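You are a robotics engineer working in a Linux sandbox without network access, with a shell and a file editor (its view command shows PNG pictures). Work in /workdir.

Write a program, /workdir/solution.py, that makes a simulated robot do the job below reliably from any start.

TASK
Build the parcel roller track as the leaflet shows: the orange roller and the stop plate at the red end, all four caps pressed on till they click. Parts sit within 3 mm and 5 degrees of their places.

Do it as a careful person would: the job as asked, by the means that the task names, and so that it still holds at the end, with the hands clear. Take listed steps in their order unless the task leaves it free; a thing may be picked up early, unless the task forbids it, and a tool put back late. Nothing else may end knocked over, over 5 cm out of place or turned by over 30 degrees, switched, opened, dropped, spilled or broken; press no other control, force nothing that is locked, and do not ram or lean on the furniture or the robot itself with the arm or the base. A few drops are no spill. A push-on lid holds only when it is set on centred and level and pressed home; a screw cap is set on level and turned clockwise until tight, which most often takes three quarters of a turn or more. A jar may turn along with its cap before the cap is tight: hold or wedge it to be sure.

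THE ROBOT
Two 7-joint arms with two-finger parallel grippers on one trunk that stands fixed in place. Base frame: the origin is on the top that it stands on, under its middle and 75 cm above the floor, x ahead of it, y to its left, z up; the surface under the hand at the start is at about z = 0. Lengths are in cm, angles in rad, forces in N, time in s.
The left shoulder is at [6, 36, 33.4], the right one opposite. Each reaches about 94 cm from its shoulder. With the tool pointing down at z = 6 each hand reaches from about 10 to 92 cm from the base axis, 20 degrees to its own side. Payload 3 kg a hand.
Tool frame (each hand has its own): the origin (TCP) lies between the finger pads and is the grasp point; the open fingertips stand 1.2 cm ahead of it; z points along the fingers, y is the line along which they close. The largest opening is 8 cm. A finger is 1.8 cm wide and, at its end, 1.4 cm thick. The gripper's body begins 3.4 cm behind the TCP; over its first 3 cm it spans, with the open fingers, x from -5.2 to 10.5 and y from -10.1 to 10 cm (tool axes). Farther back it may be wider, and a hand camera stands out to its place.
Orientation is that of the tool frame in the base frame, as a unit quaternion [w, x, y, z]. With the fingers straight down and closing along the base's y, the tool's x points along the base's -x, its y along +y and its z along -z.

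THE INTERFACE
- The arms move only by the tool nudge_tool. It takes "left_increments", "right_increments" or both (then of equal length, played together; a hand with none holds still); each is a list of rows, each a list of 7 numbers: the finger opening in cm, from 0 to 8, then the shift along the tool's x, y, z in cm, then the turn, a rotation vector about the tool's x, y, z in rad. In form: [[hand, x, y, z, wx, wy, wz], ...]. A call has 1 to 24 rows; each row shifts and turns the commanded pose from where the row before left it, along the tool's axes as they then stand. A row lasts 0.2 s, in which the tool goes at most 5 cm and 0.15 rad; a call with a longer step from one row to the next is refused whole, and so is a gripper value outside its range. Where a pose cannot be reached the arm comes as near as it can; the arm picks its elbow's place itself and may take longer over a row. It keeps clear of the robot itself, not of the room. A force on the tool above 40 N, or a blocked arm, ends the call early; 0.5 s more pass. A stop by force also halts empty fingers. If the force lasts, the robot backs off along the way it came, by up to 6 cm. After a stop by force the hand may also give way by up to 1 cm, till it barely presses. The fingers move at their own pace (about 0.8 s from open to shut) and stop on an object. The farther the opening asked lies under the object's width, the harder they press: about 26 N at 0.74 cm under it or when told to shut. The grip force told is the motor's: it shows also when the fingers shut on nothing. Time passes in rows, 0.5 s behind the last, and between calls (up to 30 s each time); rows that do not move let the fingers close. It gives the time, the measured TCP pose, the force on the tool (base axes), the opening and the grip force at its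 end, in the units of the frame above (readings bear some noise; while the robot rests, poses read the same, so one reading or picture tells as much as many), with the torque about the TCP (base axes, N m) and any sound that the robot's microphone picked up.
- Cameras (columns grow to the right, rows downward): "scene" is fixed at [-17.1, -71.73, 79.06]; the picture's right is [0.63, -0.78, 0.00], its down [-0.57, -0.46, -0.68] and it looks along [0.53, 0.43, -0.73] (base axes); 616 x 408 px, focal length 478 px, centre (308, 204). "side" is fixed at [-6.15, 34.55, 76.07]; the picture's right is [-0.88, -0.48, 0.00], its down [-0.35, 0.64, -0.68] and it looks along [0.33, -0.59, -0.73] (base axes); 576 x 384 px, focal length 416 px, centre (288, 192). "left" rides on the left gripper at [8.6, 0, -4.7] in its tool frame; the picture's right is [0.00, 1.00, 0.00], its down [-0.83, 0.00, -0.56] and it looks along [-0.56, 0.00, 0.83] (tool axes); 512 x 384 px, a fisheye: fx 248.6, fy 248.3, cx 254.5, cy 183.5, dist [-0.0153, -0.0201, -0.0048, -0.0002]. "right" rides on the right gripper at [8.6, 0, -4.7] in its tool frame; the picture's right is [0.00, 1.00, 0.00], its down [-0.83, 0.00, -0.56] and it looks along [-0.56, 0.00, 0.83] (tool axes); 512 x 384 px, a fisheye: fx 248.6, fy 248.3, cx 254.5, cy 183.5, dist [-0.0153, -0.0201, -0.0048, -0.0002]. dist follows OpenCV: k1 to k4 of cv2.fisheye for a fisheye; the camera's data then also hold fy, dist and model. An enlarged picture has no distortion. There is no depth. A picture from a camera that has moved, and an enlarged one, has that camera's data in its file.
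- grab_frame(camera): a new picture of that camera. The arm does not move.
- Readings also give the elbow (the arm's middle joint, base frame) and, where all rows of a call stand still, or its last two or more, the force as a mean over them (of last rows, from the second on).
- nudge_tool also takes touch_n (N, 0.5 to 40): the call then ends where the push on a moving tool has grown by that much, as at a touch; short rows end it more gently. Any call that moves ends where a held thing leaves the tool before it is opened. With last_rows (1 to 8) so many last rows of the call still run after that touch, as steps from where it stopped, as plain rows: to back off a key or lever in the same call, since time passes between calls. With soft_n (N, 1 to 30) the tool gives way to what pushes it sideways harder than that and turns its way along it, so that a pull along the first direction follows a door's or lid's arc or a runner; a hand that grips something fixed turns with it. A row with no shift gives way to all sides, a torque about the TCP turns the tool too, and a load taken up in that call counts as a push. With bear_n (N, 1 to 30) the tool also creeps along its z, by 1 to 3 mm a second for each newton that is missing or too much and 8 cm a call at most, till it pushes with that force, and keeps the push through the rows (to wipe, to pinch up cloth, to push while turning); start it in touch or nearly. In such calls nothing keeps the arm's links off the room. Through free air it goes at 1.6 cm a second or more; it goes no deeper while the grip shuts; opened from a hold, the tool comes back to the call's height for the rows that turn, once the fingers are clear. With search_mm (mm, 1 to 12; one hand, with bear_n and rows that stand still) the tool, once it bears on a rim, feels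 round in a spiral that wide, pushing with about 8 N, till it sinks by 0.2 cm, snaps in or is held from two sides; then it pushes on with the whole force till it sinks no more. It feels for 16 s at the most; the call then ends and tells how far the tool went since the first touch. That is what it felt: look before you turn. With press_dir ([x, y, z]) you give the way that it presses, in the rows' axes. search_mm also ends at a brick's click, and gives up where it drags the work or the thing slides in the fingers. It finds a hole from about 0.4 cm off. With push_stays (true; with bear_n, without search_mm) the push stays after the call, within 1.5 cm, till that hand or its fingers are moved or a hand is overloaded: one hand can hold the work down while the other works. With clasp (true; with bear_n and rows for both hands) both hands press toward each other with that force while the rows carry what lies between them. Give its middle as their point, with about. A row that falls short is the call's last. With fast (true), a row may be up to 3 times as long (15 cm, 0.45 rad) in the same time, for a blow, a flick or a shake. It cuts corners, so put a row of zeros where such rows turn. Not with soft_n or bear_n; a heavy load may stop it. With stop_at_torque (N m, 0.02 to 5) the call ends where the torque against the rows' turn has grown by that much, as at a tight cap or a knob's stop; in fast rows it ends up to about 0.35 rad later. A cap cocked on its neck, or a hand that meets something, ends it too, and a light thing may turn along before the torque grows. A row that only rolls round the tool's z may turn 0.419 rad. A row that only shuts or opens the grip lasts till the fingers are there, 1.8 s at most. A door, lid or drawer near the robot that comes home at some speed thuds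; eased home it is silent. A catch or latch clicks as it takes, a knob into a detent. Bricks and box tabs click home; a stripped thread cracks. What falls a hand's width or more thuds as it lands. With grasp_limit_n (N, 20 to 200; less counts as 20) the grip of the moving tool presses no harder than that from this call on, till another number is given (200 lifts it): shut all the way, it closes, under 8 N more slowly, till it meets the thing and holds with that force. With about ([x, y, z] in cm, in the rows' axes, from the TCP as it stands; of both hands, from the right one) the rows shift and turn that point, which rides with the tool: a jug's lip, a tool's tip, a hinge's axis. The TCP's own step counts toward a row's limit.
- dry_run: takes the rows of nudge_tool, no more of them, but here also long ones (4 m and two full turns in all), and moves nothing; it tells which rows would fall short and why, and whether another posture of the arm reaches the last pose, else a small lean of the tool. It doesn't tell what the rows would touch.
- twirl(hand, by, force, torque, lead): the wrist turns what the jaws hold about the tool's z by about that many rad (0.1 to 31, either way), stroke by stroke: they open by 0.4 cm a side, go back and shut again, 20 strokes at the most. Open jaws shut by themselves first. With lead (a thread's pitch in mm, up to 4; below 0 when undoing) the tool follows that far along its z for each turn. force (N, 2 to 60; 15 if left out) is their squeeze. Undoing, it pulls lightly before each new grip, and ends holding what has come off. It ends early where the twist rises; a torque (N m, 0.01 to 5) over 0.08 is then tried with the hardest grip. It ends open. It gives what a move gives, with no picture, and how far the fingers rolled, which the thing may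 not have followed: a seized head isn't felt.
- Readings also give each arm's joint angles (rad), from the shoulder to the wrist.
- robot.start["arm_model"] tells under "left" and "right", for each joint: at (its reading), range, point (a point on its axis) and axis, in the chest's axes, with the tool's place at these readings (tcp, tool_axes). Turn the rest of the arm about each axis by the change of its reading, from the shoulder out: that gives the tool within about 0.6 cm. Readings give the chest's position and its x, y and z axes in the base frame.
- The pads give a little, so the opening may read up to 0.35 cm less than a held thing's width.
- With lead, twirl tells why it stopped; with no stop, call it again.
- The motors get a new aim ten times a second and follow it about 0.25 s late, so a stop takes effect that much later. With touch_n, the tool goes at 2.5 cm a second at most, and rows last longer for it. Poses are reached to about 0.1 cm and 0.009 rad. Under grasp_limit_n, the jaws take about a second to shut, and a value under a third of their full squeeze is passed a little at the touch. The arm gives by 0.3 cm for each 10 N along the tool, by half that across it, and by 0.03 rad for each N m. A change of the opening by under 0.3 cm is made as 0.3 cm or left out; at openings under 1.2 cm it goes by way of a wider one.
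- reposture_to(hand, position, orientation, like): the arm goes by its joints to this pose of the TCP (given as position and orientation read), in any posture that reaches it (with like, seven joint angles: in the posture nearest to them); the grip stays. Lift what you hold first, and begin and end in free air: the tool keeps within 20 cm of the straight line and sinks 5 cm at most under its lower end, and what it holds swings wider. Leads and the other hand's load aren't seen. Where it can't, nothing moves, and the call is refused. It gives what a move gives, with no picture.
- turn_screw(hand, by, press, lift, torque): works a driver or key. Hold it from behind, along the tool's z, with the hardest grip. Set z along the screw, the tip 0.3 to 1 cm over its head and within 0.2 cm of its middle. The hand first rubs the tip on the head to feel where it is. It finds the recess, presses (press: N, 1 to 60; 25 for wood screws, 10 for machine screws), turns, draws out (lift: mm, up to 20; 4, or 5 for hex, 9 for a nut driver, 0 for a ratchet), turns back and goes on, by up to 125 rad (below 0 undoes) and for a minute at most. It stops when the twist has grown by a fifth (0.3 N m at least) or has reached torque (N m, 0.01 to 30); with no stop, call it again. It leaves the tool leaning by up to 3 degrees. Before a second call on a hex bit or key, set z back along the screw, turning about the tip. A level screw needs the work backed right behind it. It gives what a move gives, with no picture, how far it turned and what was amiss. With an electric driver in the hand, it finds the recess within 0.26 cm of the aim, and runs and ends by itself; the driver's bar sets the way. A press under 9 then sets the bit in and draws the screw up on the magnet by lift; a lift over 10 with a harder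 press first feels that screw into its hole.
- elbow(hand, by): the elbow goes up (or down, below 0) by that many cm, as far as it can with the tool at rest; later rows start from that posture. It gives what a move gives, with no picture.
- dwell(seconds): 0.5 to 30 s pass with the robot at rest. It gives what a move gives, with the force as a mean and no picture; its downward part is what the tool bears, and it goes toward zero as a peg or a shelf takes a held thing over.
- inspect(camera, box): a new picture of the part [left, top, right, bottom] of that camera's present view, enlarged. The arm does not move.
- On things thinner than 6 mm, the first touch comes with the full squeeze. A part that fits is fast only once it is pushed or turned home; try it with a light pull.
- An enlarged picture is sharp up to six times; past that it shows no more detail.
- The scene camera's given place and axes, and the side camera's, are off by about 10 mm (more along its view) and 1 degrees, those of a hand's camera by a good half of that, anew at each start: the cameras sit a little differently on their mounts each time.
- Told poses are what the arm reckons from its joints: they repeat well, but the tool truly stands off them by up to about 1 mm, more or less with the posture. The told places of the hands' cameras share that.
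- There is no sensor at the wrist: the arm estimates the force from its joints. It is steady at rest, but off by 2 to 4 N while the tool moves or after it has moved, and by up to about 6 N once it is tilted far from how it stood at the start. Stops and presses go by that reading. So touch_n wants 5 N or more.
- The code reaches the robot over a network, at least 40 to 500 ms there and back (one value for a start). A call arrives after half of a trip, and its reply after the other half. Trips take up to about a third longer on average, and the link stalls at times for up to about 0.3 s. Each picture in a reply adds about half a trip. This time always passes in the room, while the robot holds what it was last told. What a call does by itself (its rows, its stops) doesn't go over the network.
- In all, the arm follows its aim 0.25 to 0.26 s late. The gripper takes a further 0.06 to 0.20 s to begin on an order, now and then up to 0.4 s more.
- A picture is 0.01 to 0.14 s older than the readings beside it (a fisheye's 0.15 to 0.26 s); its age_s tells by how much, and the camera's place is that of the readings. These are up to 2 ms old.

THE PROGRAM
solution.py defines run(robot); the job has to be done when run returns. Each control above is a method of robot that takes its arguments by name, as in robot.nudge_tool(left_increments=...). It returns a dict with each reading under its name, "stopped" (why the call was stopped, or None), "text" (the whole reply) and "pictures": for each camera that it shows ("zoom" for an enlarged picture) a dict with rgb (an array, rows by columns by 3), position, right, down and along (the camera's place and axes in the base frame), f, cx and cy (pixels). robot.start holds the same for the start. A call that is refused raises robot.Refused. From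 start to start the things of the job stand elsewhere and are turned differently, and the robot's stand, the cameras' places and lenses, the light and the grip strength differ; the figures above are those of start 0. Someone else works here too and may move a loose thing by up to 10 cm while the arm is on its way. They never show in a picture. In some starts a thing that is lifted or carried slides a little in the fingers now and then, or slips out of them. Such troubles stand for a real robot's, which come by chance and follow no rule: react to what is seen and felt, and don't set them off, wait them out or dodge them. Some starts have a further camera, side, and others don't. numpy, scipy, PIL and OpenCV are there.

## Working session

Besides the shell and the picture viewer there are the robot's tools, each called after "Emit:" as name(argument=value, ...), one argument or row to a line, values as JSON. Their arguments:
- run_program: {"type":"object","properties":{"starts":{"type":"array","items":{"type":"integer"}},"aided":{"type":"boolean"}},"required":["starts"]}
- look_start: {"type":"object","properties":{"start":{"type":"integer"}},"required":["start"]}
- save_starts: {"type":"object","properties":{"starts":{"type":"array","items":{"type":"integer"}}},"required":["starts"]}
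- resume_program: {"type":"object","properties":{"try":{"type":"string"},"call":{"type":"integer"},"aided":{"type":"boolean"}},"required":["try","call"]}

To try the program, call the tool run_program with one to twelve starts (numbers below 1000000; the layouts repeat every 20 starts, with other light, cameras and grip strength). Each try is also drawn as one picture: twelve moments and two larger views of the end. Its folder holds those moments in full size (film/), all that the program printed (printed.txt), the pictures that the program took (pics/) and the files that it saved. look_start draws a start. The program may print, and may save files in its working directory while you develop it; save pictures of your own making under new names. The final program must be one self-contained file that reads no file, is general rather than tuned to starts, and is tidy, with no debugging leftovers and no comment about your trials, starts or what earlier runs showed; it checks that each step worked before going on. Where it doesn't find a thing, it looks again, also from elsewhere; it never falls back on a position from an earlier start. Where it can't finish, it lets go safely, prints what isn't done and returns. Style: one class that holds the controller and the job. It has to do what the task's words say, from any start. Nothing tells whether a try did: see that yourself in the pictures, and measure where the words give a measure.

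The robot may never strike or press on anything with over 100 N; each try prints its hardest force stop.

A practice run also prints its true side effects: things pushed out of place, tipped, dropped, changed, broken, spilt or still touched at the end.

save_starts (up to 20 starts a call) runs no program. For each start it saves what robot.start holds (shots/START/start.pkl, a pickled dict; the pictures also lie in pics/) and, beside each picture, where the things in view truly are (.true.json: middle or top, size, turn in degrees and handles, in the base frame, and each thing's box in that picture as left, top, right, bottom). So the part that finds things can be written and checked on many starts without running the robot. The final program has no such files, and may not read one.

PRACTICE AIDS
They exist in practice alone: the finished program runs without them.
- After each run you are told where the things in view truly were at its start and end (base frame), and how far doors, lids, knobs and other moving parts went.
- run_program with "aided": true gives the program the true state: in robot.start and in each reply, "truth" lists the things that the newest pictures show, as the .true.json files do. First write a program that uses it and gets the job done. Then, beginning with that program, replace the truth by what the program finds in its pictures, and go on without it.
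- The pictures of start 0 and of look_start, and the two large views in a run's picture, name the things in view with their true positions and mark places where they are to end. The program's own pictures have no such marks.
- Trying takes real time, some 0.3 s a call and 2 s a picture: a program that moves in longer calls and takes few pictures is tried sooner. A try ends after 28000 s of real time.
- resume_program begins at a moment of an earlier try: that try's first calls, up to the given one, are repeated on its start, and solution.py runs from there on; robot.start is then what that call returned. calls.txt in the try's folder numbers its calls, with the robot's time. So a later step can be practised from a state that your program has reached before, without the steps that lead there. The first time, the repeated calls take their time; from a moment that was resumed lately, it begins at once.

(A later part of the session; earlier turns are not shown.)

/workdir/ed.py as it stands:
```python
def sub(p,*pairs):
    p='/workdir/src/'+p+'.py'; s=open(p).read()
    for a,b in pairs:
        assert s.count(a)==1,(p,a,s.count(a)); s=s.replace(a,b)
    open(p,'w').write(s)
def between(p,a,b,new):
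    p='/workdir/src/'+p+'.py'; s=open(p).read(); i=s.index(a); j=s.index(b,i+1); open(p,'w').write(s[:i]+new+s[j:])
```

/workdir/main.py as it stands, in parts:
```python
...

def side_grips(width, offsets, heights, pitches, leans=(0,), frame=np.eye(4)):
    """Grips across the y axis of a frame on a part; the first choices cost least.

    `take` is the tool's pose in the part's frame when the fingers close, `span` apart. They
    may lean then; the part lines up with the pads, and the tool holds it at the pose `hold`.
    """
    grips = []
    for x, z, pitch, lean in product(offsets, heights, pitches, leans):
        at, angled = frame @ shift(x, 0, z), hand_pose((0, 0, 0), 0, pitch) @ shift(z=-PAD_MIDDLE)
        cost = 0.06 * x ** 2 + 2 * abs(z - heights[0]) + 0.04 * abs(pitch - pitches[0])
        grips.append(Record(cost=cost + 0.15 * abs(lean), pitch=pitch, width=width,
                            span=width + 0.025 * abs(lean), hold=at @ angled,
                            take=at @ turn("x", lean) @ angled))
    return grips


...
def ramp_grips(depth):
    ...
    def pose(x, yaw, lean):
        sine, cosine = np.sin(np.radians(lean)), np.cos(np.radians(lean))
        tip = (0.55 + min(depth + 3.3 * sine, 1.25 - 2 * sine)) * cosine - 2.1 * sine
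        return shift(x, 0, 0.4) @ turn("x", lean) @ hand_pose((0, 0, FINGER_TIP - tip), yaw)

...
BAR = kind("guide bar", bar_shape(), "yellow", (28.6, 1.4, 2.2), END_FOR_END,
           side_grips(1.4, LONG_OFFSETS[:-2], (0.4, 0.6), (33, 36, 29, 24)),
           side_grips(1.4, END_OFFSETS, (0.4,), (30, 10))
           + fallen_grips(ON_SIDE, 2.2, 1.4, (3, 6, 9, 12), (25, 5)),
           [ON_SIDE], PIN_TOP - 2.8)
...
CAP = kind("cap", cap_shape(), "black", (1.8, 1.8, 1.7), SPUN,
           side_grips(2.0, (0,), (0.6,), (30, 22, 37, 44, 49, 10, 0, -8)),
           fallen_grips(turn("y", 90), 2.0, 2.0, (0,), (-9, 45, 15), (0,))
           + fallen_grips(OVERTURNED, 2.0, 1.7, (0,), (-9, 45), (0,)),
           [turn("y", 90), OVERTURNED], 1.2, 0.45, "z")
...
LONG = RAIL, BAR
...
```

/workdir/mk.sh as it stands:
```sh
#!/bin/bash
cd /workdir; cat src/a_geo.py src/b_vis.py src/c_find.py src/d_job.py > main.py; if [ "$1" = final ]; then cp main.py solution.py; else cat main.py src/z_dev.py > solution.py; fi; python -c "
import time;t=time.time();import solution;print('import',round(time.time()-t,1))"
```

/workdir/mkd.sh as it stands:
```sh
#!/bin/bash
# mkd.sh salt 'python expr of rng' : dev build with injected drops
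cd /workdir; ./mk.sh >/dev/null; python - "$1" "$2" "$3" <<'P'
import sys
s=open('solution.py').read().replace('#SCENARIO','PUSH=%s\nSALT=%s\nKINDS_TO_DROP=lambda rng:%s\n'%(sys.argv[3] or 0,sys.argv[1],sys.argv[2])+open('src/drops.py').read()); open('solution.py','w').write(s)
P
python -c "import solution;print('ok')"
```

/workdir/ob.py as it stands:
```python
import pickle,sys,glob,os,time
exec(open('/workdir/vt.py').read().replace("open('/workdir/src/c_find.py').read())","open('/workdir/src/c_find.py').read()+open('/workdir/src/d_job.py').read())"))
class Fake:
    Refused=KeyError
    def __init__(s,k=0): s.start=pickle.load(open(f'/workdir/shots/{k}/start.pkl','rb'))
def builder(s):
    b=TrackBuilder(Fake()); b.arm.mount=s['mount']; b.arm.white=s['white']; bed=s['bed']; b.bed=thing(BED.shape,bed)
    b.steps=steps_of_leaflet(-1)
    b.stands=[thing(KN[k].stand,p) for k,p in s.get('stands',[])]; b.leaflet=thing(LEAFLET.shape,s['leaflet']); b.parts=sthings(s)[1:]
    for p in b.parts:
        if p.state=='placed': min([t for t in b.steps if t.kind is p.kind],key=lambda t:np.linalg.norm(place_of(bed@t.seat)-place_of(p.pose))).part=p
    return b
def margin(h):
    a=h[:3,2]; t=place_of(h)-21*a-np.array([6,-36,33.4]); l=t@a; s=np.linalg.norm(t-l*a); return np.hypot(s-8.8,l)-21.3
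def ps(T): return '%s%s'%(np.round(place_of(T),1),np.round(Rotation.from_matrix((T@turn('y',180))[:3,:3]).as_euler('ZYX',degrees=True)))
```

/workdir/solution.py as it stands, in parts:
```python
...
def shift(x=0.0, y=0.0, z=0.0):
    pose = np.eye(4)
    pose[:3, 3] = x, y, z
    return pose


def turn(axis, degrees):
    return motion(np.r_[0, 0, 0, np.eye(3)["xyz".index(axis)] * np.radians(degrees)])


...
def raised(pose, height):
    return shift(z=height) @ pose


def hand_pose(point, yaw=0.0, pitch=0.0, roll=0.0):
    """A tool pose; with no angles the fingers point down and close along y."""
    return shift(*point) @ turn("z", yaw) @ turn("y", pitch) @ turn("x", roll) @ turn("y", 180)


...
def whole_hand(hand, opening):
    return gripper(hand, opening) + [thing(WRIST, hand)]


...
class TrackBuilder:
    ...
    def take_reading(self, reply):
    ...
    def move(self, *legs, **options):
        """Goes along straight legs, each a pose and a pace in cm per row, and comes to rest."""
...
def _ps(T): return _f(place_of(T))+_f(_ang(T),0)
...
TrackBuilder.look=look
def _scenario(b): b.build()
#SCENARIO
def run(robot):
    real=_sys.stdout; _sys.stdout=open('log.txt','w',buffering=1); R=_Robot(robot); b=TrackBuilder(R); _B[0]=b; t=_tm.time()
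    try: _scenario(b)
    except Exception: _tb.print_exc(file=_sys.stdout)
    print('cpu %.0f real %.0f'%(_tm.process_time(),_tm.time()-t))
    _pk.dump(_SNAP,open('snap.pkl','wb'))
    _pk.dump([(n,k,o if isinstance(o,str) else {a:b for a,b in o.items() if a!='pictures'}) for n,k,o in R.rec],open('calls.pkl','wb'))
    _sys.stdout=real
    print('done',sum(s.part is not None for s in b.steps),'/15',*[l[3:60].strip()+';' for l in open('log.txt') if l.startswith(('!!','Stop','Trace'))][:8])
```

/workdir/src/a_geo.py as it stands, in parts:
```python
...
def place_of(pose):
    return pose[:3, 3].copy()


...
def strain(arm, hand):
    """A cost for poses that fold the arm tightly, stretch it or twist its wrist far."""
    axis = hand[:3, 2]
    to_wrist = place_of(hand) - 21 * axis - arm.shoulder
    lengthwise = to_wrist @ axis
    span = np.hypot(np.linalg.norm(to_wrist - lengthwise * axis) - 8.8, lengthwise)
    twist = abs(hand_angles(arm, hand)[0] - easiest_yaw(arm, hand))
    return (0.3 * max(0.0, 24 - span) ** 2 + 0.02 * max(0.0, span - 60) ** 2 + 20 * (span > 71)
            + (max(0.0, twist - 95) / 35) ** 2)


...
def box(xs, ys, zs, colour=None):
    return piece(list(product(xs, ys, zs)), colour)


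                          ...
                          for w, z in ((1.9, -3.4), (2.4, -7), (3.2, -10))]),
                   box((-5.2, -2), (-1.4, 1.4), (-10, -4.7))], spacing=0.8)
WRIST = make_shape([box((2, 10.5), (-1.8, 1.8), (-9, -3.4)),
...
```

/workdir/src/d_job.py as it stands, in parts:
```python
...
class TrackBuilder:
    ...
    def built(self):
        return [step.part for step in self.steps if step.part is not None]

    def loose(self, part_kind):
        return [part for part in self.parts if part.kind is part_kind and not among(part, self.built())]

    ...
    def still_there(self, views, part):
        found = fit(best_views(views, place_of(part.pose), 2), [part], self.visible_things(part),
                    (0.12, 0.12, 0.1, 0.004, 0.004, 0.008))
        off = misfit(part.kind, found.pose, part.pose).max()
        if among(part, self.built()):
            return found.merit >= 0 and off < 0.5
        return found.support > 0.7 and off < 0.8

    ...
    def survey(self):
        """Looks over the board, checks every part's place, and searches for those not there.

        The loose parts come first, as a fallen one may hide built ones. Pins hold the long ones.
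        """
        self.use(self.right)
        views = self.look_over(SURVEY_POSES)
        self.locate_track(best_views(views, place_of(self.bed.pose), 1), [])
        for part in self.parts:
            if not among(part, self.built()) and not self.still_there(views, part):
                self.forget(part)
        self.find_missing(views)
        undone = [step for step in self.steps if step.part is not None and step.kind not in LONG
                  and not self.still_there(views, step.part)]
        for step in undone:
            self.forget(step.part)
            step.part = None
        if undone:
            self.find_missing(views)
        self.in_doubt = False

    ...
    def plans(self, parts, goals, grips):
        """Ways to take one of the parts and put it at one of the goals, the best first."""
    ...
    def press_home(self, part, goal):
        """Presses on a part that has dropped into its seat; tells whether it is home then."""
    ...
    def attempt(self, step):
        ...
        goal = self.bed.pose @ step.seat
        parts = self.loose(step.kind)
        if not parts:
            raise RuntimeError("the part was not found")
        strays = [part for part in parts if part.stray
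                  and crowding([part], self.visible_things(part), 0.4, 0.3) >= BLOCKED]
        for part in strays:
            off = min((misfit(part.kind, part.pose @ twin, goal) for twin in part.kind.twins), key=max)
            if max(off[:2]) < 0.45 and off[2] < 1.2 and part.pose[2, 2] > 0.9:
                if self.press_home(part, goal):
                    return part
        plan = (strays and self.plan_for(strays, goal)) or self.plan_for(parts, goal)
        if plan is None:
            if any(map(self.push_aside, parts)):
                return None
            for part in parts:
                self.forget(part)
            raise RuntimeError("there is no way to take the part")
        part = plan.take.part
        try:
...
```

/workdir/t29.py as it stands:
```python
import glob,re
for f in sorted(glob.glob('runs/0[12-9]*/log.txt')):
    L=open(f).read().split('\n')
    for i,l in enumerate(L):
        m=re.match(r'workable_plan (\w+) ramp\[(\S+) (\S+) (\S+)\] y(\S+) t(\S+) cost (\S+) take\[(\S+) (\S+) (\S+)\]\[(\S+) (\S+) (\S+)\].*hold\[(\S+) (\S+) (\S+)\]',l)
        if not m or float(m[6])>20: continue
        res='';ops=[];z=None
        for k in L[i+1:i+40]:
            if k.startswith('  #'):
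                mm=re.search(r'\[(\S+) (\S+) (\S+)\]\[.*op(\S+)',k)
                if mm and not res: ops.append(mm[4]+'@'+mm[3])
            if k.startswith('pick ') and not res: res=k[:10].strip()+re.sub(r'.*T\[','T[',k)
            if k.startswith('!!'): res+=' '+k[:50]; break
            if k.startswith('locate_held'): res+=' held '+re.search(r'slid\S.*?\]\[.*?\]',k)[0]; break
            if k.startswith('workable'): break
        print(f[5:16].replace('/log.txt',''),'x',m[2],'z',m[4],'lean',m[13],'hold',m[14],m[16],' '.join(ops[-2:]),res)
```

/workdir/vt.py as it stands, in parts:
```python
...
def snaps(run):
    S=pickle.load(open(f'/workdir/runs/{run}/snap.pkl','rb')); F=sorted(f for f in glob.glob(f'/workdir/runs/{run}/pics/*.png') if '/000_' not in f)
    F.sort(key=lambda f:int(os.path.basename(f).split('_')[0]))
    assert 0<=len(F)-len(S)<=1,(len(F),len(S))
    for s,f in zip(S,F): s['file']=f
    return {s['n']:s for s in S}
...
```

```bash
cd /workdir && ./mk.sh >/dev/null && python - <<'EOF'
s=open('solution.py').read().replace('#SCENARIO','''def _scenario(b):
    b.move((raised(b.hand,5),4.0),(b.right.park,4.0)); b.arm=b.left; b.arm.jaws=2.0
    b.move((hand_pose((42,20,36)),4.0),(hand_pose((30,26,12),0,40),3.0))
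    for pitch,roll in ((0,0),(49,0),(56,0),(62,0),(70,0),(80,0),(62,8),(62,-8)):
        P=lambda z:shift(30,26,z)@turn('x',roll)@hand_pose((0,0,0),0,pitch)
        b.move((P(7),2.0)); b.move((P(0),0.15),touch_n=6); b.take_reading(b.robot.dwell(seconds=1))
        print('PROBE',pitch,roll,_ps(b.hand),b.reading['left_contact_force'],'model',min(map(lowest,whole_hand(b.hand,2.0))))
        if pitch==70: b.robot.inspect(camera='scene',box=[0,60,260,260]); b.robot.grab_frame(camera='side')
        b.move((P(7),2.0))
'''); open('solution.py','w').write(s)
EOF
```

```text
(no output)
```

Emit:
run_program(
  starts=[0],
  aided=true,
)

```text
start 0: the program ran to its end; ended at 108 s after 43 calls; force stops 0; side effects: none; picture: runs/033_start0/film.png
truly, at the start (base frame, cm): slotted rail middle [29.8, -4.0, 2.0], turned 0.0 degrees; yellow guide bar middle [29.8, 6.4, 1.7], turned 0.0 degrees; slotted rail middle [29.8, 1.2, 2.0], turned 0.0 degrees; yellow guide bar middle [29.8, 11.6, 1.7], turned 0.0 degrees; blue roller middle [22.4, -45.6, 2.1], turned -90.0 degrees; blue roller middle [22.4, -58.6, 2.1], turned -90.0 degrees; blue roller middle [37.2, -45.6, 2.1], turned -90.0 degrees; blue roller middle [37.2, -52.1, 2.1], turned -90.0 degrees; orange brake roller middle [22.4, -52.1, 2.1], turned -90.0 degrees; red stop plate middle [40.3, -13.5, 3.9], turned 0.0 degrees; green ramp middle [39.2, -33.0, 2.2], turned 0.0 degrees; push cap middle [34.8, -10.0, 1.5], turned -90.0 degrees; push cap middle [36.8, -21.0, 1.5], turned 55.0 degrees; push cap middle [34.8, -32.5, 1.5], turned -90.0 degrees; push cap middle [33.6, -35.8, 1.5], turned 94.0 degrees; track leaflet middle [55.2, -24.0, 13.3], turned -90.0 degrees
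truly, at the end (base frame, cm): slotted rail middle [29.8, -4.0, 2.0], turned 0.0 degrees; yellow guide bar middle [29.8, 6.4, 1.7], turned 0.0 degrees; slotted rail middle [29.8, 1.2, 2.0], turned 0.0 degrees; yellow guide bar middle [29.8, 11.6, 1.7], turned 0.0 degrees; blue roller middle [22.4, -45.6, 2.1], turned -90.0 degrees; blue roller middle [22.4, -58.6, 2.1], turned -90.0 degrees; blue roller middle [37.2, -45.6, 2.1], turned -90.0 degrees; blue roller middle [37.2, -52.1, 2.1], turned -90.0 degrees; orange brake roller middle [22.4, -52.1, 2.1], turned -90.0 degrees; red stop plate middle [40.3, -13.5, 3.9], turned 0.0 degrees; green ramp middle [39.2, -33.0, 2.2], turned 0.0 degrees; push cap middle [34.8, -10.0, 1.5], turned -90.0 degrees; push cap middle [36.8, -21.0, 1.5], turned 55.0 degrees; push cap middle [34.8, -32.5, 1.5], turned -90.0 degrees; push cap middle [33.6, -35.8, 1.5], turned 94.0 degrees; washcloth middle [23.0, -79.8, 2.2], its own corners [[21.9, -84.6, 0.3], [29.1, -75.8, 0.3], [19.6, -77.7, 3.9], [13.7, -86.8, 0.3]], 28% lying open
done 0 /15
```

```bash
cd /workdir && grep PROBE runs/033_start0/log.txt; ls runs/033_start0/pics | head -20
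```

```text
PROBE 0 0 [29.99 25.97 1.24][0 -0 -0] [-0.2, 2.2, 1.2] model 0.030409638361446056
PROBE 49 0 [29.85 26.03 1.48][-0 49 -0] [0.7, 2.9, 0.6] model 0.009108554277138747
PROBE 56 0 [30.06 26.03 1.78][0 56 0] [0.4, 1.9, 1.6] model 0.1203182069424602
PROBE 62 0 [30.03 26.02 2.47][0 62 0] [-0.2, 2.4, 2.5] model 0.10017320747210112
PROBE 70 0 [30.06 25.97 3.36][-0 70 0] [0.2, 2.4, 2.3] model 0.05779225027031787
PROBE 80 0 [30.11 26.01 4.34][1 80 1] [-0.5, 1.1, 2.3] model 0.052833600554057725
PROBE 62 8 [30.02 26.07 2.64][14 61 16] [0.1, 1.7, 1.0] model 0.10970066169520054
PROBE 62 -8 [30.05 25.99 2.63][-14 61 -16] [0.3, 2.4, 2.3] model 0.11781661243808772
000_left.json
000_left.png
000_right.json
000_right.png
000_scene.json
000_scene.png
000_side.json
000_side.png
037_zoom.json
037_zoom.png
038_side.json
038_side.png
```

```bash
cd /workdir && cat > e1.py <<'EOF'
from ed import *
sub('a_geo',('box((-5.2, -2), (-1.4, 1.4), (-10, -4.7))','box((-5.2, -2), (-1.8, 1.8), (-10, -4.7))'))
sub('c_find',('''           side_grips(2.0, (0,), (0.6,), (30, 22, 37, 44, 49, 10, 0, -8)),
''','''           side_grips(2.0, (0,), (0.6,), (30, 22, 37, 44, 10, 0, -8))
           + side_grips(2.0, (0,), (0.9,), (54, 50), extra=2),
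'''),
('''leans=(0,), frame=np.eye(4)):''','''leans=(0,), frame=np.eye(4), extra=0.0):'''),
('''        cost = 0.06 * x ** 2 + 2''','''        cost = extra + 0.06 * x ** 2 + 2'''))
sub('d_job',
('''            return found.merit >= 0 and off < 0.5
''','''            return found.merit >= 0 and off < 0.7
'''),
('''        The loose parts come first, as a fallen one may hide built ones. Pins hold the long ones.
''','''        The loose parts come first, as a fallen one may hide built ones. Pins hold the long parts,
        and a guide bar holds everything under it.
'''),
('''        undone = [step for step in self.steps if step.part is not None and step.kind not in LONG
                  and not self.still_there(views, step.part)]
''','''        covered = any(part.kind is BAR for part in self.built())
        undone = [step for step in self.steps if step.part is not None and step.kind not in LONG
                  and (step.kind is CAP or not covered) and not self.still_there(views, step.part)]
'''),
('''            if max(off[:2]) < 0.45 and off[2] < 1.2 and part.pose[2, 2] > 0.9:
                if self.press_home(part, goal):
                    return part
''','''            if max(off[:2]) < 0.45 and off[2] < 1.2 and part.pose[2, 2] > 0.9:
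                if (max(off) < 0.25 and part.kind is not CAP) or self.press_home(part, goal):
                    return part
'''))
EOF
python e1.py; ./mk.sh; cat > t36.py <<'EOF'
exec(open('/workdir/ob.py').read())
for run in ('032_start38','032_start7','031_start33','031_start19'):
  S=snaps(run); s=[s for s in S.values() if s['why']=='pick' and sum(k=='guide bar' and st=='placed' for k,_,st in s['parts'])==2][0]; b=builder(s)
  for step in [t for t in b.steps if t.kind is CAP][:4 if run=='032_start38' else 1]:
    goal=b.bed.pose@step.seat
    P=b.plans(b.loose(CAP),[goal],CAP.grips); seen=set()
    for p in [p for p in P if p.take.arm is b.right]:
        if ps(p.put.hand) in seen or len(seen)>2: continue
        seen.add(ps(p.put.hand)); print('  ',round(p.cost,1),round(p.take.cost,1),round(p.put.cost,1),ps(p.take.hand),ps(p.put.hand),round(margin(p.put.hand)+21.3,1))
    print()
EOF
python t36.py
```

```text
import 1.2
   7.5 3.6 3.4 [34.9 -9.8  2.5][80. 54.  0.] [ 18.  -37.4   8.8][-10.  54.  -0.] 24.5
   7.7 3.6 3.9 [34.9 -9.8  2.5][80. 54.  0.] [ 17.9 -37.2   8.4][40. 54.  0.] 22.2
   7.9 3.3 4.1 [34.9 -9.8  2.5][80. 50.  0.] [ 18.  -37.4   8.8][-10.  50.  -0.] 22.9

   2.3 1.5 0.4 [ 35.  -10.    2.3][20. 30.  0.] [ 17.8 -10.4   8.1][90. 30.  0.] 30.4
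   2.4 1.6 0.4 [ 35.  -15.5   2.3][20. 22. -0.] [ 17.8 -10.5   8.1][90. 22.  0.] 27.4
   2.5 1.5 0.7 [ 35.  -10.    2.3][20. 30.  0.] [ 17.9 -10.4   8.1][80. 30.  0.] 31.0

   3.1 1.5 1.4 [ 35.  -10.    2.3][ 0. 30.  0.] [ 29.6 -37.5   8.1][-40.  30.  -0.] 25.1
   3.1 1.5 1.4 [ 35.  -10.    2.3][ 0. 30.  0.] [ 29.5 -37.5   8.1][-50.  30.  -0.] 24.1
   3.5 1.9 1.2 [ 35.  -32.5   2.3][ 4. 37.  0.] [ 29.5 -37.6   8.1][-60.  37.  -0.] 25.1

   2.3 1.5 0.4 [ 35.  -10.    2.3][20. 30.  0.] [ 29.5 -10.5   8.1][90. 30.  0.] 35.3
   2.4 1.6 0.4 [ 35.  -15.5   2.3][20. 22. -0.] [ 29.5 -10.5   8.1][90. 22.  0.] 32.7
   2.5 1.5 0.7 [ 35.  -10.    2.3][20. 30.  0.] [ 29.6 -10.5   8.1][80. 30.  0.] 36.3

   8.3 4.1 4.0 [ 35.  -38.3   2.5][-50.  50.  -0.] [ 18.  -37.5   8.8][-10.  50.  -0.] 23.0
   9.2 4.1 4.8 [ 35.  -38.3   2.5][-50.  50.  -0.] [ 18.  -37.4   8.8][10. 50. -0.] 22.7
   9.4 4.1 5.0 [ 35.  -38.3   2.5][-50.  50.  -0.] [ 18.  -37.4   8.8][-0. 50. -0.] 23.0

   7.3 3.4 3.6 [34.9 -9.7  2.5][90. 54. -0.] [ 18.1 -37.2   8.4][40. 54. -0.] 22.3
   7.4 3.4 3.4 [34.9 -9.7  2.5][90. 54. -0.] [ 18.1 -37.4   8.8][-10.  54.  -0.] 24.6
   7.8 3.3 4.0 [34.9 -9.7  2.5][90. 50. -0.] [ 18.1 -37.4   8.8][-10.  50.  -0.] 23.0

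   9.1 5.0 4.0 [ 34.5 -39.5   2.6][-36.  50.   0.] [ 18.1 -37.4   8.9][-10.  50.  -0.] 23.1
   10.0 5.0 4.7 [ 34.5 -39.5   2.6][-36.  50.   0.] [ 18.1 -37.3   8.9][10. 50. -0.] 22.8
   10.2 5.0 5.0 [ 34.5 -39.5   2.6][-36.  50.   0.] [ 18.1 -37.4   8.9][-0. 50. -0.] 23.0
```

```bash
cd /workdir && cat > t37.py <<'EOF'
exec(open('/workdir/ob.py').read())
import re,collections
D=collections.defaultdict(list)
for f in sorted(glob.glob('runs/03[12]*/log.txt')):
    for l in open(f):
        m=re.match(r'workable_plan right ([a-z ]+)\[.* take\[(.*?)\]\[(.*?)\] put\[(.*?)\]\[(.*?)\]',l)
        if m:
            for w,a,c in (('take',m[2],m[3]),('put',m[4],m[5])):
                h=hand_pose(list(map(float,a.split())),*map(float,c.split())); sp=margin(h)+21.3
                if sp<24: D[(m[1],w,tuple(np.round(place_of(h)[:2]/3)*3),c)].append(round(sp,1))
for k,v in sorted(D.items()): print(k[0],k[1],[float(x) for x in k[2]],k[3],len(v),min(v),max(v))
EOF
python t37.py
```

```text
blue roller put [24.0, -27.0] -0 35 -0 14 23.5 23.8
blue roller take [21.0, -45.0] -0 35 -0 3 23.3 23.5
blue roller take [21.0, -45.0] -0 35 0 7 23.3 23.5
blue roller take [21.0, -45.0] 0 35 -0 2 23.5 23.5
blue roller take [21.0, -45.0] 0 35 0 2 23.4 23.5
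cap put [18.0, -39.0] -0 49 -0 1 22.5 22.5
cap put [18.0, -36.0] -0 49 -0 14 22.4 22.6
guide bar put [18.0, -21.0] 90 36 0 15 22.6 23.5
orange roller put [24.0, -33.0] -0 35 -0 14 22.7 23.0
rail put [18.0, -21.0] 90 36 0 4 23.9 23.9
ramp put [24.0, -12.0] -0 0 -0 6 22.8 23.5
ramp put [24.0, -12.0] -180 -0 0 1 23.4 23.4
ramp put [24.0, -12.0] 0 0 -0 4 22.2 23.0
ramp put [27.0, -12.0] -0 0 -0 4 23.8 23.8
stop plate put [27.0, -36.0] -0 33 -0 1 24.0 24.0
```

```bash
cd /workdir && cat > e1.py <<'EOF'
from ed import *
sub('a_geo',('''    return (0.3 * max(0.0, 24 - span) ** 2 + 0.02 * max(0.0, span - 60) ** 2 + 20 * (span > 71)
            + (max(0.0, twist - 95) / 35) ** 2)
''','''    folded = 0.3 * max(0.0, 24 - span) ** 2 + 4 * np.clip(22.6 - span, 0, 0.5)
    stretched = 0.02 * max(0.0, span - 60) ** 2 + 20 * (span > 71)
    return folded + stretched + (max(0.0, twist - 95) / 35) ** 2
'''))
EOF
python e1.py; for r in 38 7 32 22; do echo == $r; grep -B7 -A1 "^push_aside True" runs/032_start$r/log.txt | sed -E 's/ J\[[^]]*\]//' | cut -c1-150;  grep "find_fallen ramp" runs/032_start$r/log.txt; done; python t29.py | grep ^032 | cut -c1-170; for r in 38 7 32 22; do awk '/workable_plan right ramp/{f=1} f&&/slot_in/{print; exit}' runs/032_start$r/log.txt; done; grep -h "^put_on_pin" runs/032*/log.txt
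```

```text
== 38
== 7
seated True 0.93/268 0.96/280 blue roller[23.78 -15.49 3.25] y-0.2 t0.2 T[23.6, -15.4, 3.3] y-90.0 t90 
workable_plan NONE 
  #322 439s R[45.09 -27.68 9.80][6 -10 -0] F[-0 -2 0] op0.00 
  #323 443s R[45.07 -27.62 3.88][6 -10 -0] F[1 0 1] op0.00 
  #324 446s R[40.97 -28.02 3.89][5 -10 0] F[0 -0 0] op0.00 
  #325 448s R[40.94 -28.01 9.86][5 -10 0] F[0 -1 0] op0.00 
forget push_aside ramp[41.69 -28.00 2.11] y-84.6 t0.0 0.96/280 
push_aside True (10.0s)
  #327 452s R[35.95 -51.89 26.15][-0 34 -0] F[-1 1 -2] op0.00 
find_fallen ramp True ramp[38.04 -28.29 2.11] y-84.7 t0.0 T[38.0, -28.2, 2.2] y5.0 t0 (9.7s)
== 32
== 22
032_start22 x 39.18 z 2.18 lean -7 hold -0.70 0.45 4.35@2.54 4.35@5.02 pick TrueT[39.2, -33.1, 4.6] y0.0 t1  held slid[-0.07 0.04 -0.08][0.1 -0.1 0.1]
032_start32 x 39.27 z 2.12 lean -5 hold -3.50 0.45 4.32@2.43 4.32@4.98 pick TrueT[39.2, -32.9, 4.7] y0.0 t0  held slid[-0.13 -0.11 0.15][-4.5 0.2 -0.4]
032_start38 x 39.17 z 2.14 lean -5 hold -3.50 0.45 4.31@2.56 4.26@5.00 pick TrueT[39.2, -33.1, 4.5] y0.0 t2  held slid[-0.05 -0.08 0.03][-3.1 0.2 -0.3]
032_start7/ x 38.04 z 2.11 lean 0 hold -1.40 0.45 4.16@2.65 4.16@5.15 pick TrueT[37.9, -28.2, 4.6] y6.0 t0  held slid[-0.15 0.07 0.01][0.1 -0.3 0.5]
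slot_in True h[2.23 2.22] 
slot_in True h[2.39 2.41] 
slot_in True h[2.36 2.39] 
slot_in True h[2.29 2.32] 
put_on_pin True h0.49 [] 
put_on_pin True h0.09 ['snap'] 
put_on_pin True h0.54 [] 
put_on_pin True h0.05 ['snap'] 
put_on_pin True h0.05 ['snap'] 
put_on_pin True h0.09 ['snap'] 
put_on_pin True h0.16 [] 
put_on_pin True h0.08 ['snap'] 
put_on_pin True h0.05 ['snap'] 
put_on_pin True h0.16 [] 
put_on_pin True h0.03 ['snap'] 
put_on_pin True h0.46 [] 
put_on_pin True h0.06 ['snap'] 
put_on_pin True h0.16 ['snap'] 
put_on_pin True h0.10 ['snap'] 
```

```bash
cd /workdir && python - <<'EOF'
from ed import *
sub('c_find',('min(depth + 3.3 * sine','min(depth + 2.5 * sine'))
EOF
./mkd.sh 1 '[]' True
```

```text
ok
```

Emit:
run_program(
  starts=[22,23],
  aided=true,
)

```text
start 22: the program ran to its end; ended at 830 s after 611 calls; force stops 0; side effects: none; picture: runs/034_start22/film.png
truly, at the start (base frame, cm): slotted rail middle [29.8, -4.0, 2.0], turned 0.0 degrees; yellow guide bar middle [29.8, 6.4, 1.7], turned 0.0 degrees; slotted rail middle [29.8, 1.2, 2.0], turned 0.0 degrees; yellow guide bar middle [29.8, 11.6, 1.7], turned 0.0 degrees; blue roller middle [22.4, -45.6, 2.1], turned -90.0 degrees; blue roller middle [22.4, -58.6, 2.1], turned -90.0 degrees; blue roller middle [37.2, -45.6, 2.1], turned -90.0 degrees; blue roller middle [37.2, -52.1, 2.1], turned -90.0 degrees; orange brake roller middle [22.4, -52.1, 2.1], turned -90.0 degrees; red stop plate middle [40.3, -13.5, 3.9], turned 0.0 degrees; green ramp middle [39.2, -33.0, 2.2], turned 0.0 degrees; push cap middle [36.7, -8.8, 1.5], turned 163.0 degrees; push cap middle [36.8, -15.5, 1.5], turned 1.0 degrees; push cap middle [34.1, -29.8, 1.5], turned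 69.0 degrees; push cap middle [34.8, -38.0, 1.5], turned -90.0 degrees; track leaflet middle [55.2, -24.0, 13.3], turned -90.0 degrees
truly, at the end (base frame, cm): slotted rail middle [17.7, -24.1, 2.8], turned -90.0 degrees; yellow guide bar middle [17.7, -24.1, 5.3], turned 90.0 degrees; slotted rail middle [29.5, -24.1, 2.8], turned 90.0 degrees; yellow guide bar middle [29.5, -24.1, 5.3], turned -90.0 degrees; blue roller middle [23.6, -15.4, 3.3], turned -90.0 degrees; blue roller middle [23.7, -19.8, 3.3], turned -90.0 degrees; blue roller middle [23.6, -24.0, 3.3], turned -90.0 degrees; blue roller middle [23.6, -28.4, 3.3], turned -90.0 degrees; orange brake roller middle [23.6, -32.7, 3.3], turned -90.0 degrees; red stop plate middle [23.6, -35.7, 4.5], turned -90.0 degrees; green ramp middle [23.6, -11.3, 3.0], turned -90.0 degrees; push cap middle [17.8, -37.4, 7.3], turned 53.0 degrees; push cap middle [17.8, -10.6, 7.3], turned 110.0 degrees; push cap middle [29.4, -37.4, 7.3], turned 29.0 degrees; push cap middle [29.4, -10.6, 7.3], turned -1.0 degrees; washcloth middle [23.0, -79.8, 2.2], its own corners [[21.9, -84.6, 0.3], [29.1, -75.8, 0.3], [19.6, -77.7, 3.9], [13.7, -86.8, 0.3]], 28% lying open
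done 15 /15

start 23: the program ran to its end; ended at 946 s after 629 calls; force stops 0; side effects: none; picture: runs/034_start23/film.png
truly, at the start (base frame, cm): slotted rail middle [29.8, -4.0, 2.0], turned 0.0 degrees; yellow guide bar middle [29.8, 6.4, 1.7], turned 0.0 degrees; slotted rail middle [29.8, 1.2, 2.0], turned 0.0 degrees; yellow guide bar middle [38.1, 13.0, 1.7], turned 5.0 degrees; blue roller middle [22.4, -45.6, 2.1], turned -90.0 degrees; blue roller middle [22.4, -58.6, 2.1], turned -90.0 degrees; blue roller middle [37.2, -45.6, 2.1], turned -90.0 degrees; blue roller middle [37.2, -52.1, 2.1], turned -90.0 degrees; orange brake roller middle [22.4, -52.1, 2.1], turned -90.0 degrees; red stop plate middle [40.3, -13.5, 3.9], turned 0.0 degrees; green ramp middle [39.2, -33.0, 2.2], turned 0.0 degrees; push cap middle [33.8, -8.0, 1.5], turned 114.0 degrees; push cap middle [34.8, -15.5, 1.5], turned -90.0 degrees; push cap middle [34.8, -32.5, 1.5], turned -90.0 degrees; push cap middle [33.8, -41.0, 1.5], turned -150.0 degrees; track leaflet middle [55.2, -24.0, 13.3], turned -90.0 degrees
truly, at the end (base frame, cm): slotted rail middle [17.8, -24.1, 2.8], turned -90.0 degrees; yellow guide bar middle [29.4, -24.0, 5.3], turned -90.0 degrees; slotted rail middle [29.4, -24.1, 2.8], turned 90.0 degrees; yellow guide bar middle [17.7, -23.9, 5.3], turned 90.0 degrees; blue roller middle [23.7, -15.6, 3.3], turned -90.0 degrees; blue roller middle [23.7, -24.1, 3.3], turned -90.0 degrees; blue roller middle [23.6, -19.9, 3.3], turned -90.0 degrees; blue roller middle [23.6, -28.4, 3.3], turned -90.0 degrees; orange brake roller middle [23.6, -32.7, 3.3], turned -90.0 degrees; red stop plate middle [23.6, -35.7, 4.5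], turned -90.0 degrees; green ramp middle [23.5, -11.4, 3.0], turned -90.0 degrees; push cap middle [17.8, -37.4, 7.3], turned 45.0 degrees; push cap middle [17.8, -10.6, 7.3], turned -10.0 degrees; push cap middle [29.4, -37.4, 7.3], turned -131.0 degrees; push cap middle [29.4, -10.6, 7.3], turned -63.0 degrees; washcloth middle [23.0, -79.8, 2.2], its own corners [[21.9, -84.6, 0.3], [29.1, -75.8, 0.3], [19.6, -77.7, 3.9], [13.7, -86.8, 0.3]], 28% lying open
done 15 /15
```

```bash
cd /workdir && for r in 22 23; do echo == $r; grep -B6 -A0 "^push_aside" runs/034_start$r/log.txt | sed -E 's/ J\[[^]]*\]//' | cut -c1-130;  awk '/^push_aside/{f=1} f&&/^(find_fallen|workable_plan|pick|locate_held|thread|seated)/{print; n++} n>7{exit}' runs/034_start$r/log.txt | cut -c1-170; grep -B4 -A7 -m1 "^put_on_pin" runs/034_start$r/log.txt | cut -c1-140; done
```

```text
== 22
  #355 dry right hand would fall short: row 1, 2, 3 (row 1: the arm would meet the robot's body; short by 11.1 cm and 0.855 rad; a
  #359 457s R[45.52 6.30 8.10][0 0 0] F[-0 -0 -1] op0.00 
  #360 460s R[45.56 6.19 2.29][-0 0 -0] F[-0 0 -0] op0.00 
  #361 464s R[41.55 6.35 2.15][-0 0 -0] F[-0 0 -0] op0.00 
  #362 466s R[41.45 6.34 8.16][0 -0 0] F[-2 -0 -2] op0.00 
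forget push_aside guide bar[29.75 6.27 1.76] y0.0 t0.0 0.96/293 
push_aside True (5.0s)
find_fallen guide bar True guide bar[26.32 6.28 1.80] y0.2 t0.5 T[26.3, 6.4, 1.7] y0.0 t0 (11.2s)
workable_plan right guide bar[26.32 6.28 1.80] y0.2 t0.5 cost 12.6 take[39.77 6.34 2.52][0 10 -0] put[43.23 1.11 2.45][0 10 0] hold[13.45 0.00 0.70][0 10 0] 
pick True   T[26.3, 6.4, 4.2] y0.0 t0 
locate_held 1.00/94 0.99/92 1.00/165 guide bar[29.69 1.30 5.57] y-0.5 t0.6 slid[0.00 0.03 -0.10][-0.0 -0.3 -0.3] T[29.7, 1.4, 5.6] y-1.0 t0 
workable_plan right guide bar[29.77 1.11 1.76] y0.0 t0.0 cost 5.2 take[33.15 1.11 2.60][0 36 0] put[17.74 -20.73 6.20][90 36 0] hold[3.38 0.00 0.84][0 36 0] (2.1s)
pick True   T[29.9, 1.1, 4.2] y0.0 t0 
locate_held 1.00/187 1.00/187 1.00/325 guide bar[20.01 -24.32 10.10] y90.2 t0.6 slid[-0.12 0.07 0.00][-0.0 0.5 0.0] T[20.1, -24.2, 10.0] y90.0 t1 
locate_held 1.00/187 1.00/187 1.00/323 guide bar[17.81 -24.22 7.99] y90.1 t0.2 slid[-0.11 0.06 0.03][-0.0 0.4 0.0] T[17.9, -24.1, 7.9] y90.0 t0 
locate_track 0.76/231 0.75/230 0.91/252 [23.67 -24.08 1.50] y-90.0 t0.2 
  #501 659s R[17.97 -37.37 10.11][-10 55 0] F[-0 -1 0] op1.86 J[-0.3 -0.0 0.1 2.9 0.0 1.2 0.0] 
  #502 660s R[17.94 -37.46 10.09][-10 55 -0] F[0 0 0] op1.86 J[-0.3 -0.0 0.1 2.9 0.0 1.2 0.0] 
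  #503 663s R[17.96 -37.43 8.69][-10 55 -1] F[-0 0 -0] op1.86 J[-0.3 0.1 0.1 2.9 0.0 1.1 0.0] 
put_on_pin True h0.24 [] 
  #504 664s R[17.96 -37.43 8.69][-10 55 -1] F[-0 0 -0] op2.36 J[-0.3 0.1 0.1 2.9 0.0 1.1 0.0] 
  #505 666s R[17.97 -37.49 13.65][-10 55 -1] F[0 -1 -2] op2.36 J[-0.3 -0.2 0.1 3.0 0.0 1.3 -0.0] 
  #506 667s R[17.98 -37.49 13.64][-10 55 -1] F[0 -1 -2] op0.00 J[-0.3 -0.2 0.1 3.0 0.0 1.3 0.0] 
  #507 668s R[18.24 -37.55 13.21][-10 55 -1] F[-1 0 -2] op0.00 J[-0.3 -0.1 0.1 2.9 0.0 1.3 0.0] 
  #508 672s R[18.34 -37.51 9.69][-10 55 -1] F[-1 -2 2] op0.00 J[-0.3 0.0 0.1 2.9 0.0 1.2 0.0] stopped in row 18 (right hand): TOUCH
  #509 674s R[18.49 -37.45 9.55][-10 55 -1] F[-0 -2 17] op0.00 J[-0.3 0.0 0.1 2.9 0.0 1.1 0.0] heard: snap
  #510 675s R[18.32 -37.43 13.17][-10 55 -1] F[-0 0 -0] op0.00 J[-0.2 -0.1 0.1 2.9 0.0 1.3 0.0] 
== 23
  #360 514s R[28.08 -66.05 35.97][-45 15 -0] F[-4 0 1] op2.10 
  #364 520s L[53.78 14.26 8.18][5 -0 0] F[0 -1 3] op0.00 
  #365 524s L[53.77 14.28 2.10][4 0 0] F[0 -0 1] op0.00 
  #366 528s L[49.77 13.96 2.12][5 -0 -0] F[1 0 -1] op0.00 
  #367 530s L[49.68 13.95 8.14][5 -0 -0] F[0 -0 -1] op0.00 
forget push_aside guide bar[38.01 12.96 1.69] y4.8 t0.0 0.92/275 
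push_aside True (4.5s)
find_fallen guide bar True guide bar[34.49 12.75 1.77] y4.4 t0.5 T[34.6, 12.8, 1.7] y4.0 t0 (11.9s)
workable_plan left guide bar[34.49 12.75 1.77] y4.4 t0.5 cost 12.7 take[47.90 13.78 2.52][4 10 -0] put[43.21 1.21 2.38][0 10 0] hold[13.45 0.00 0.70][0 10 0] 
pick True   T[34.6, 12.8, 4.2] y4.0 t0 
locate_held 1.00/98 1.00/98 0.99/170 guide bar[29.82 1.30 5.49] y0.2 t0.7 slid[0.00 0.06 -0.14][-0.0 -0.5 0.2] T[29.9, 1.3, 5.6] y0.0 t0 
workable_plan right guide bar[29.76 1.21 1.69] y0.0 t0.0 cost 6.3 take[33.13 1.21 2.53][0 36 0] put[17.67 -20.61 6.14][90 36 0] hold[3.38 0.00 0.84][0 36 0] (2.5s)
pick True   T[29.8, 1.2, 4.1] y0.0 t0 
locate_held 1.00/183 1.00/183 1.00/302 guide bar[19.76 -23.92 10.01] y89.8 t0.2 slid[0.10 0.10 -0.00][0.0 -0.1 -0.2] T[19.9, -23.9, 10.0] y90.0 t0 
locate_held 1.00/183 1.00/183 0.99/300 guide bar[17.69 -24.08 7.85] y90.2 t0.3 slid[0.02 0.10 0.04][0.0 -0.3 -0.1] T[17.8, -24.0, 7.8] y90.0 t0 
locate_held 0.93/34 0.95/37 0.74/37 cap[19.57 -37.81 9.56] y-10.0 t0.6 slid[0.02 -0.01 -0.03][-0.0 0.2 0.0] T[19.6, -37.8, 9.5] y45.0 t0 
locate_track 0.76/199 0.76/200 0.88/240 [23.60 -24.01 1.38] y-90.0 t0.1 
  #513 757s R[18.02 -37.45 9.99][-10 54 0] F[-2 -1 1] op1.88 J[-1.0 -0.0 0.9 3.0 0.1 1.1 -0.0] 
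  #514 760s R[17.98 -37.47 8.81][-10 54 0] F[-4 -2 3] op1.88 J[-1.1 0.1 0.9 3.0 -0.0 1.1 0.0] 
put_on_pin True h0.46 [] 
  #515 761s R[17.98 -37.47 8.80][-10 54 -0] F[-2 -2 2] op2.38 J[-1.1 0.1 0.9 2.9 -0.0 1.1 0.1] 
  #516 763s R[17.92 -37.46 13.81][-10 54 -0] F[-3 -1 0] op2.38 J[-1.0 -0.3 0.9 3.0 0.2 1.3 -0.2] 
  #517 764s R[17.92 -37.47 13.80][-10 54 -0] F[-3 -1 0] op0.00 J[-1.0 -0.3 0.9 3.0 0.2 1.3 -0.2] 
  #518 765s R[18.21 -37.52 13.03][-10 54 -0] F[-4 -2 3] op0.00 J[-1.0 -0.2 1.0 3.0 0.2 1.3 -0.2] 
  #519 769s R[18.16 -37.48 9.66][-10 54 -0] F[-3 -1 3] op0.00 J[-1.1 0.0 1.0 2.9 0.0 1.1 0.0] stopped in row 17 (right hand): TOUCH
  #520 771s R[18.32 -37.52 9.56][-10 54 -0] F[-3 -2 19] op0.00 J[-1.1 0.0 1.0 2.9 -0.0 1.1 0.0] heard: snap
  #521 773s R[18.17 -37.50 13.23][-10 54 0] F[-3 -1 2] op0.00 J[-1.0 -0.3 0.9 3.0 0.2 1.3 -0.2] 
```

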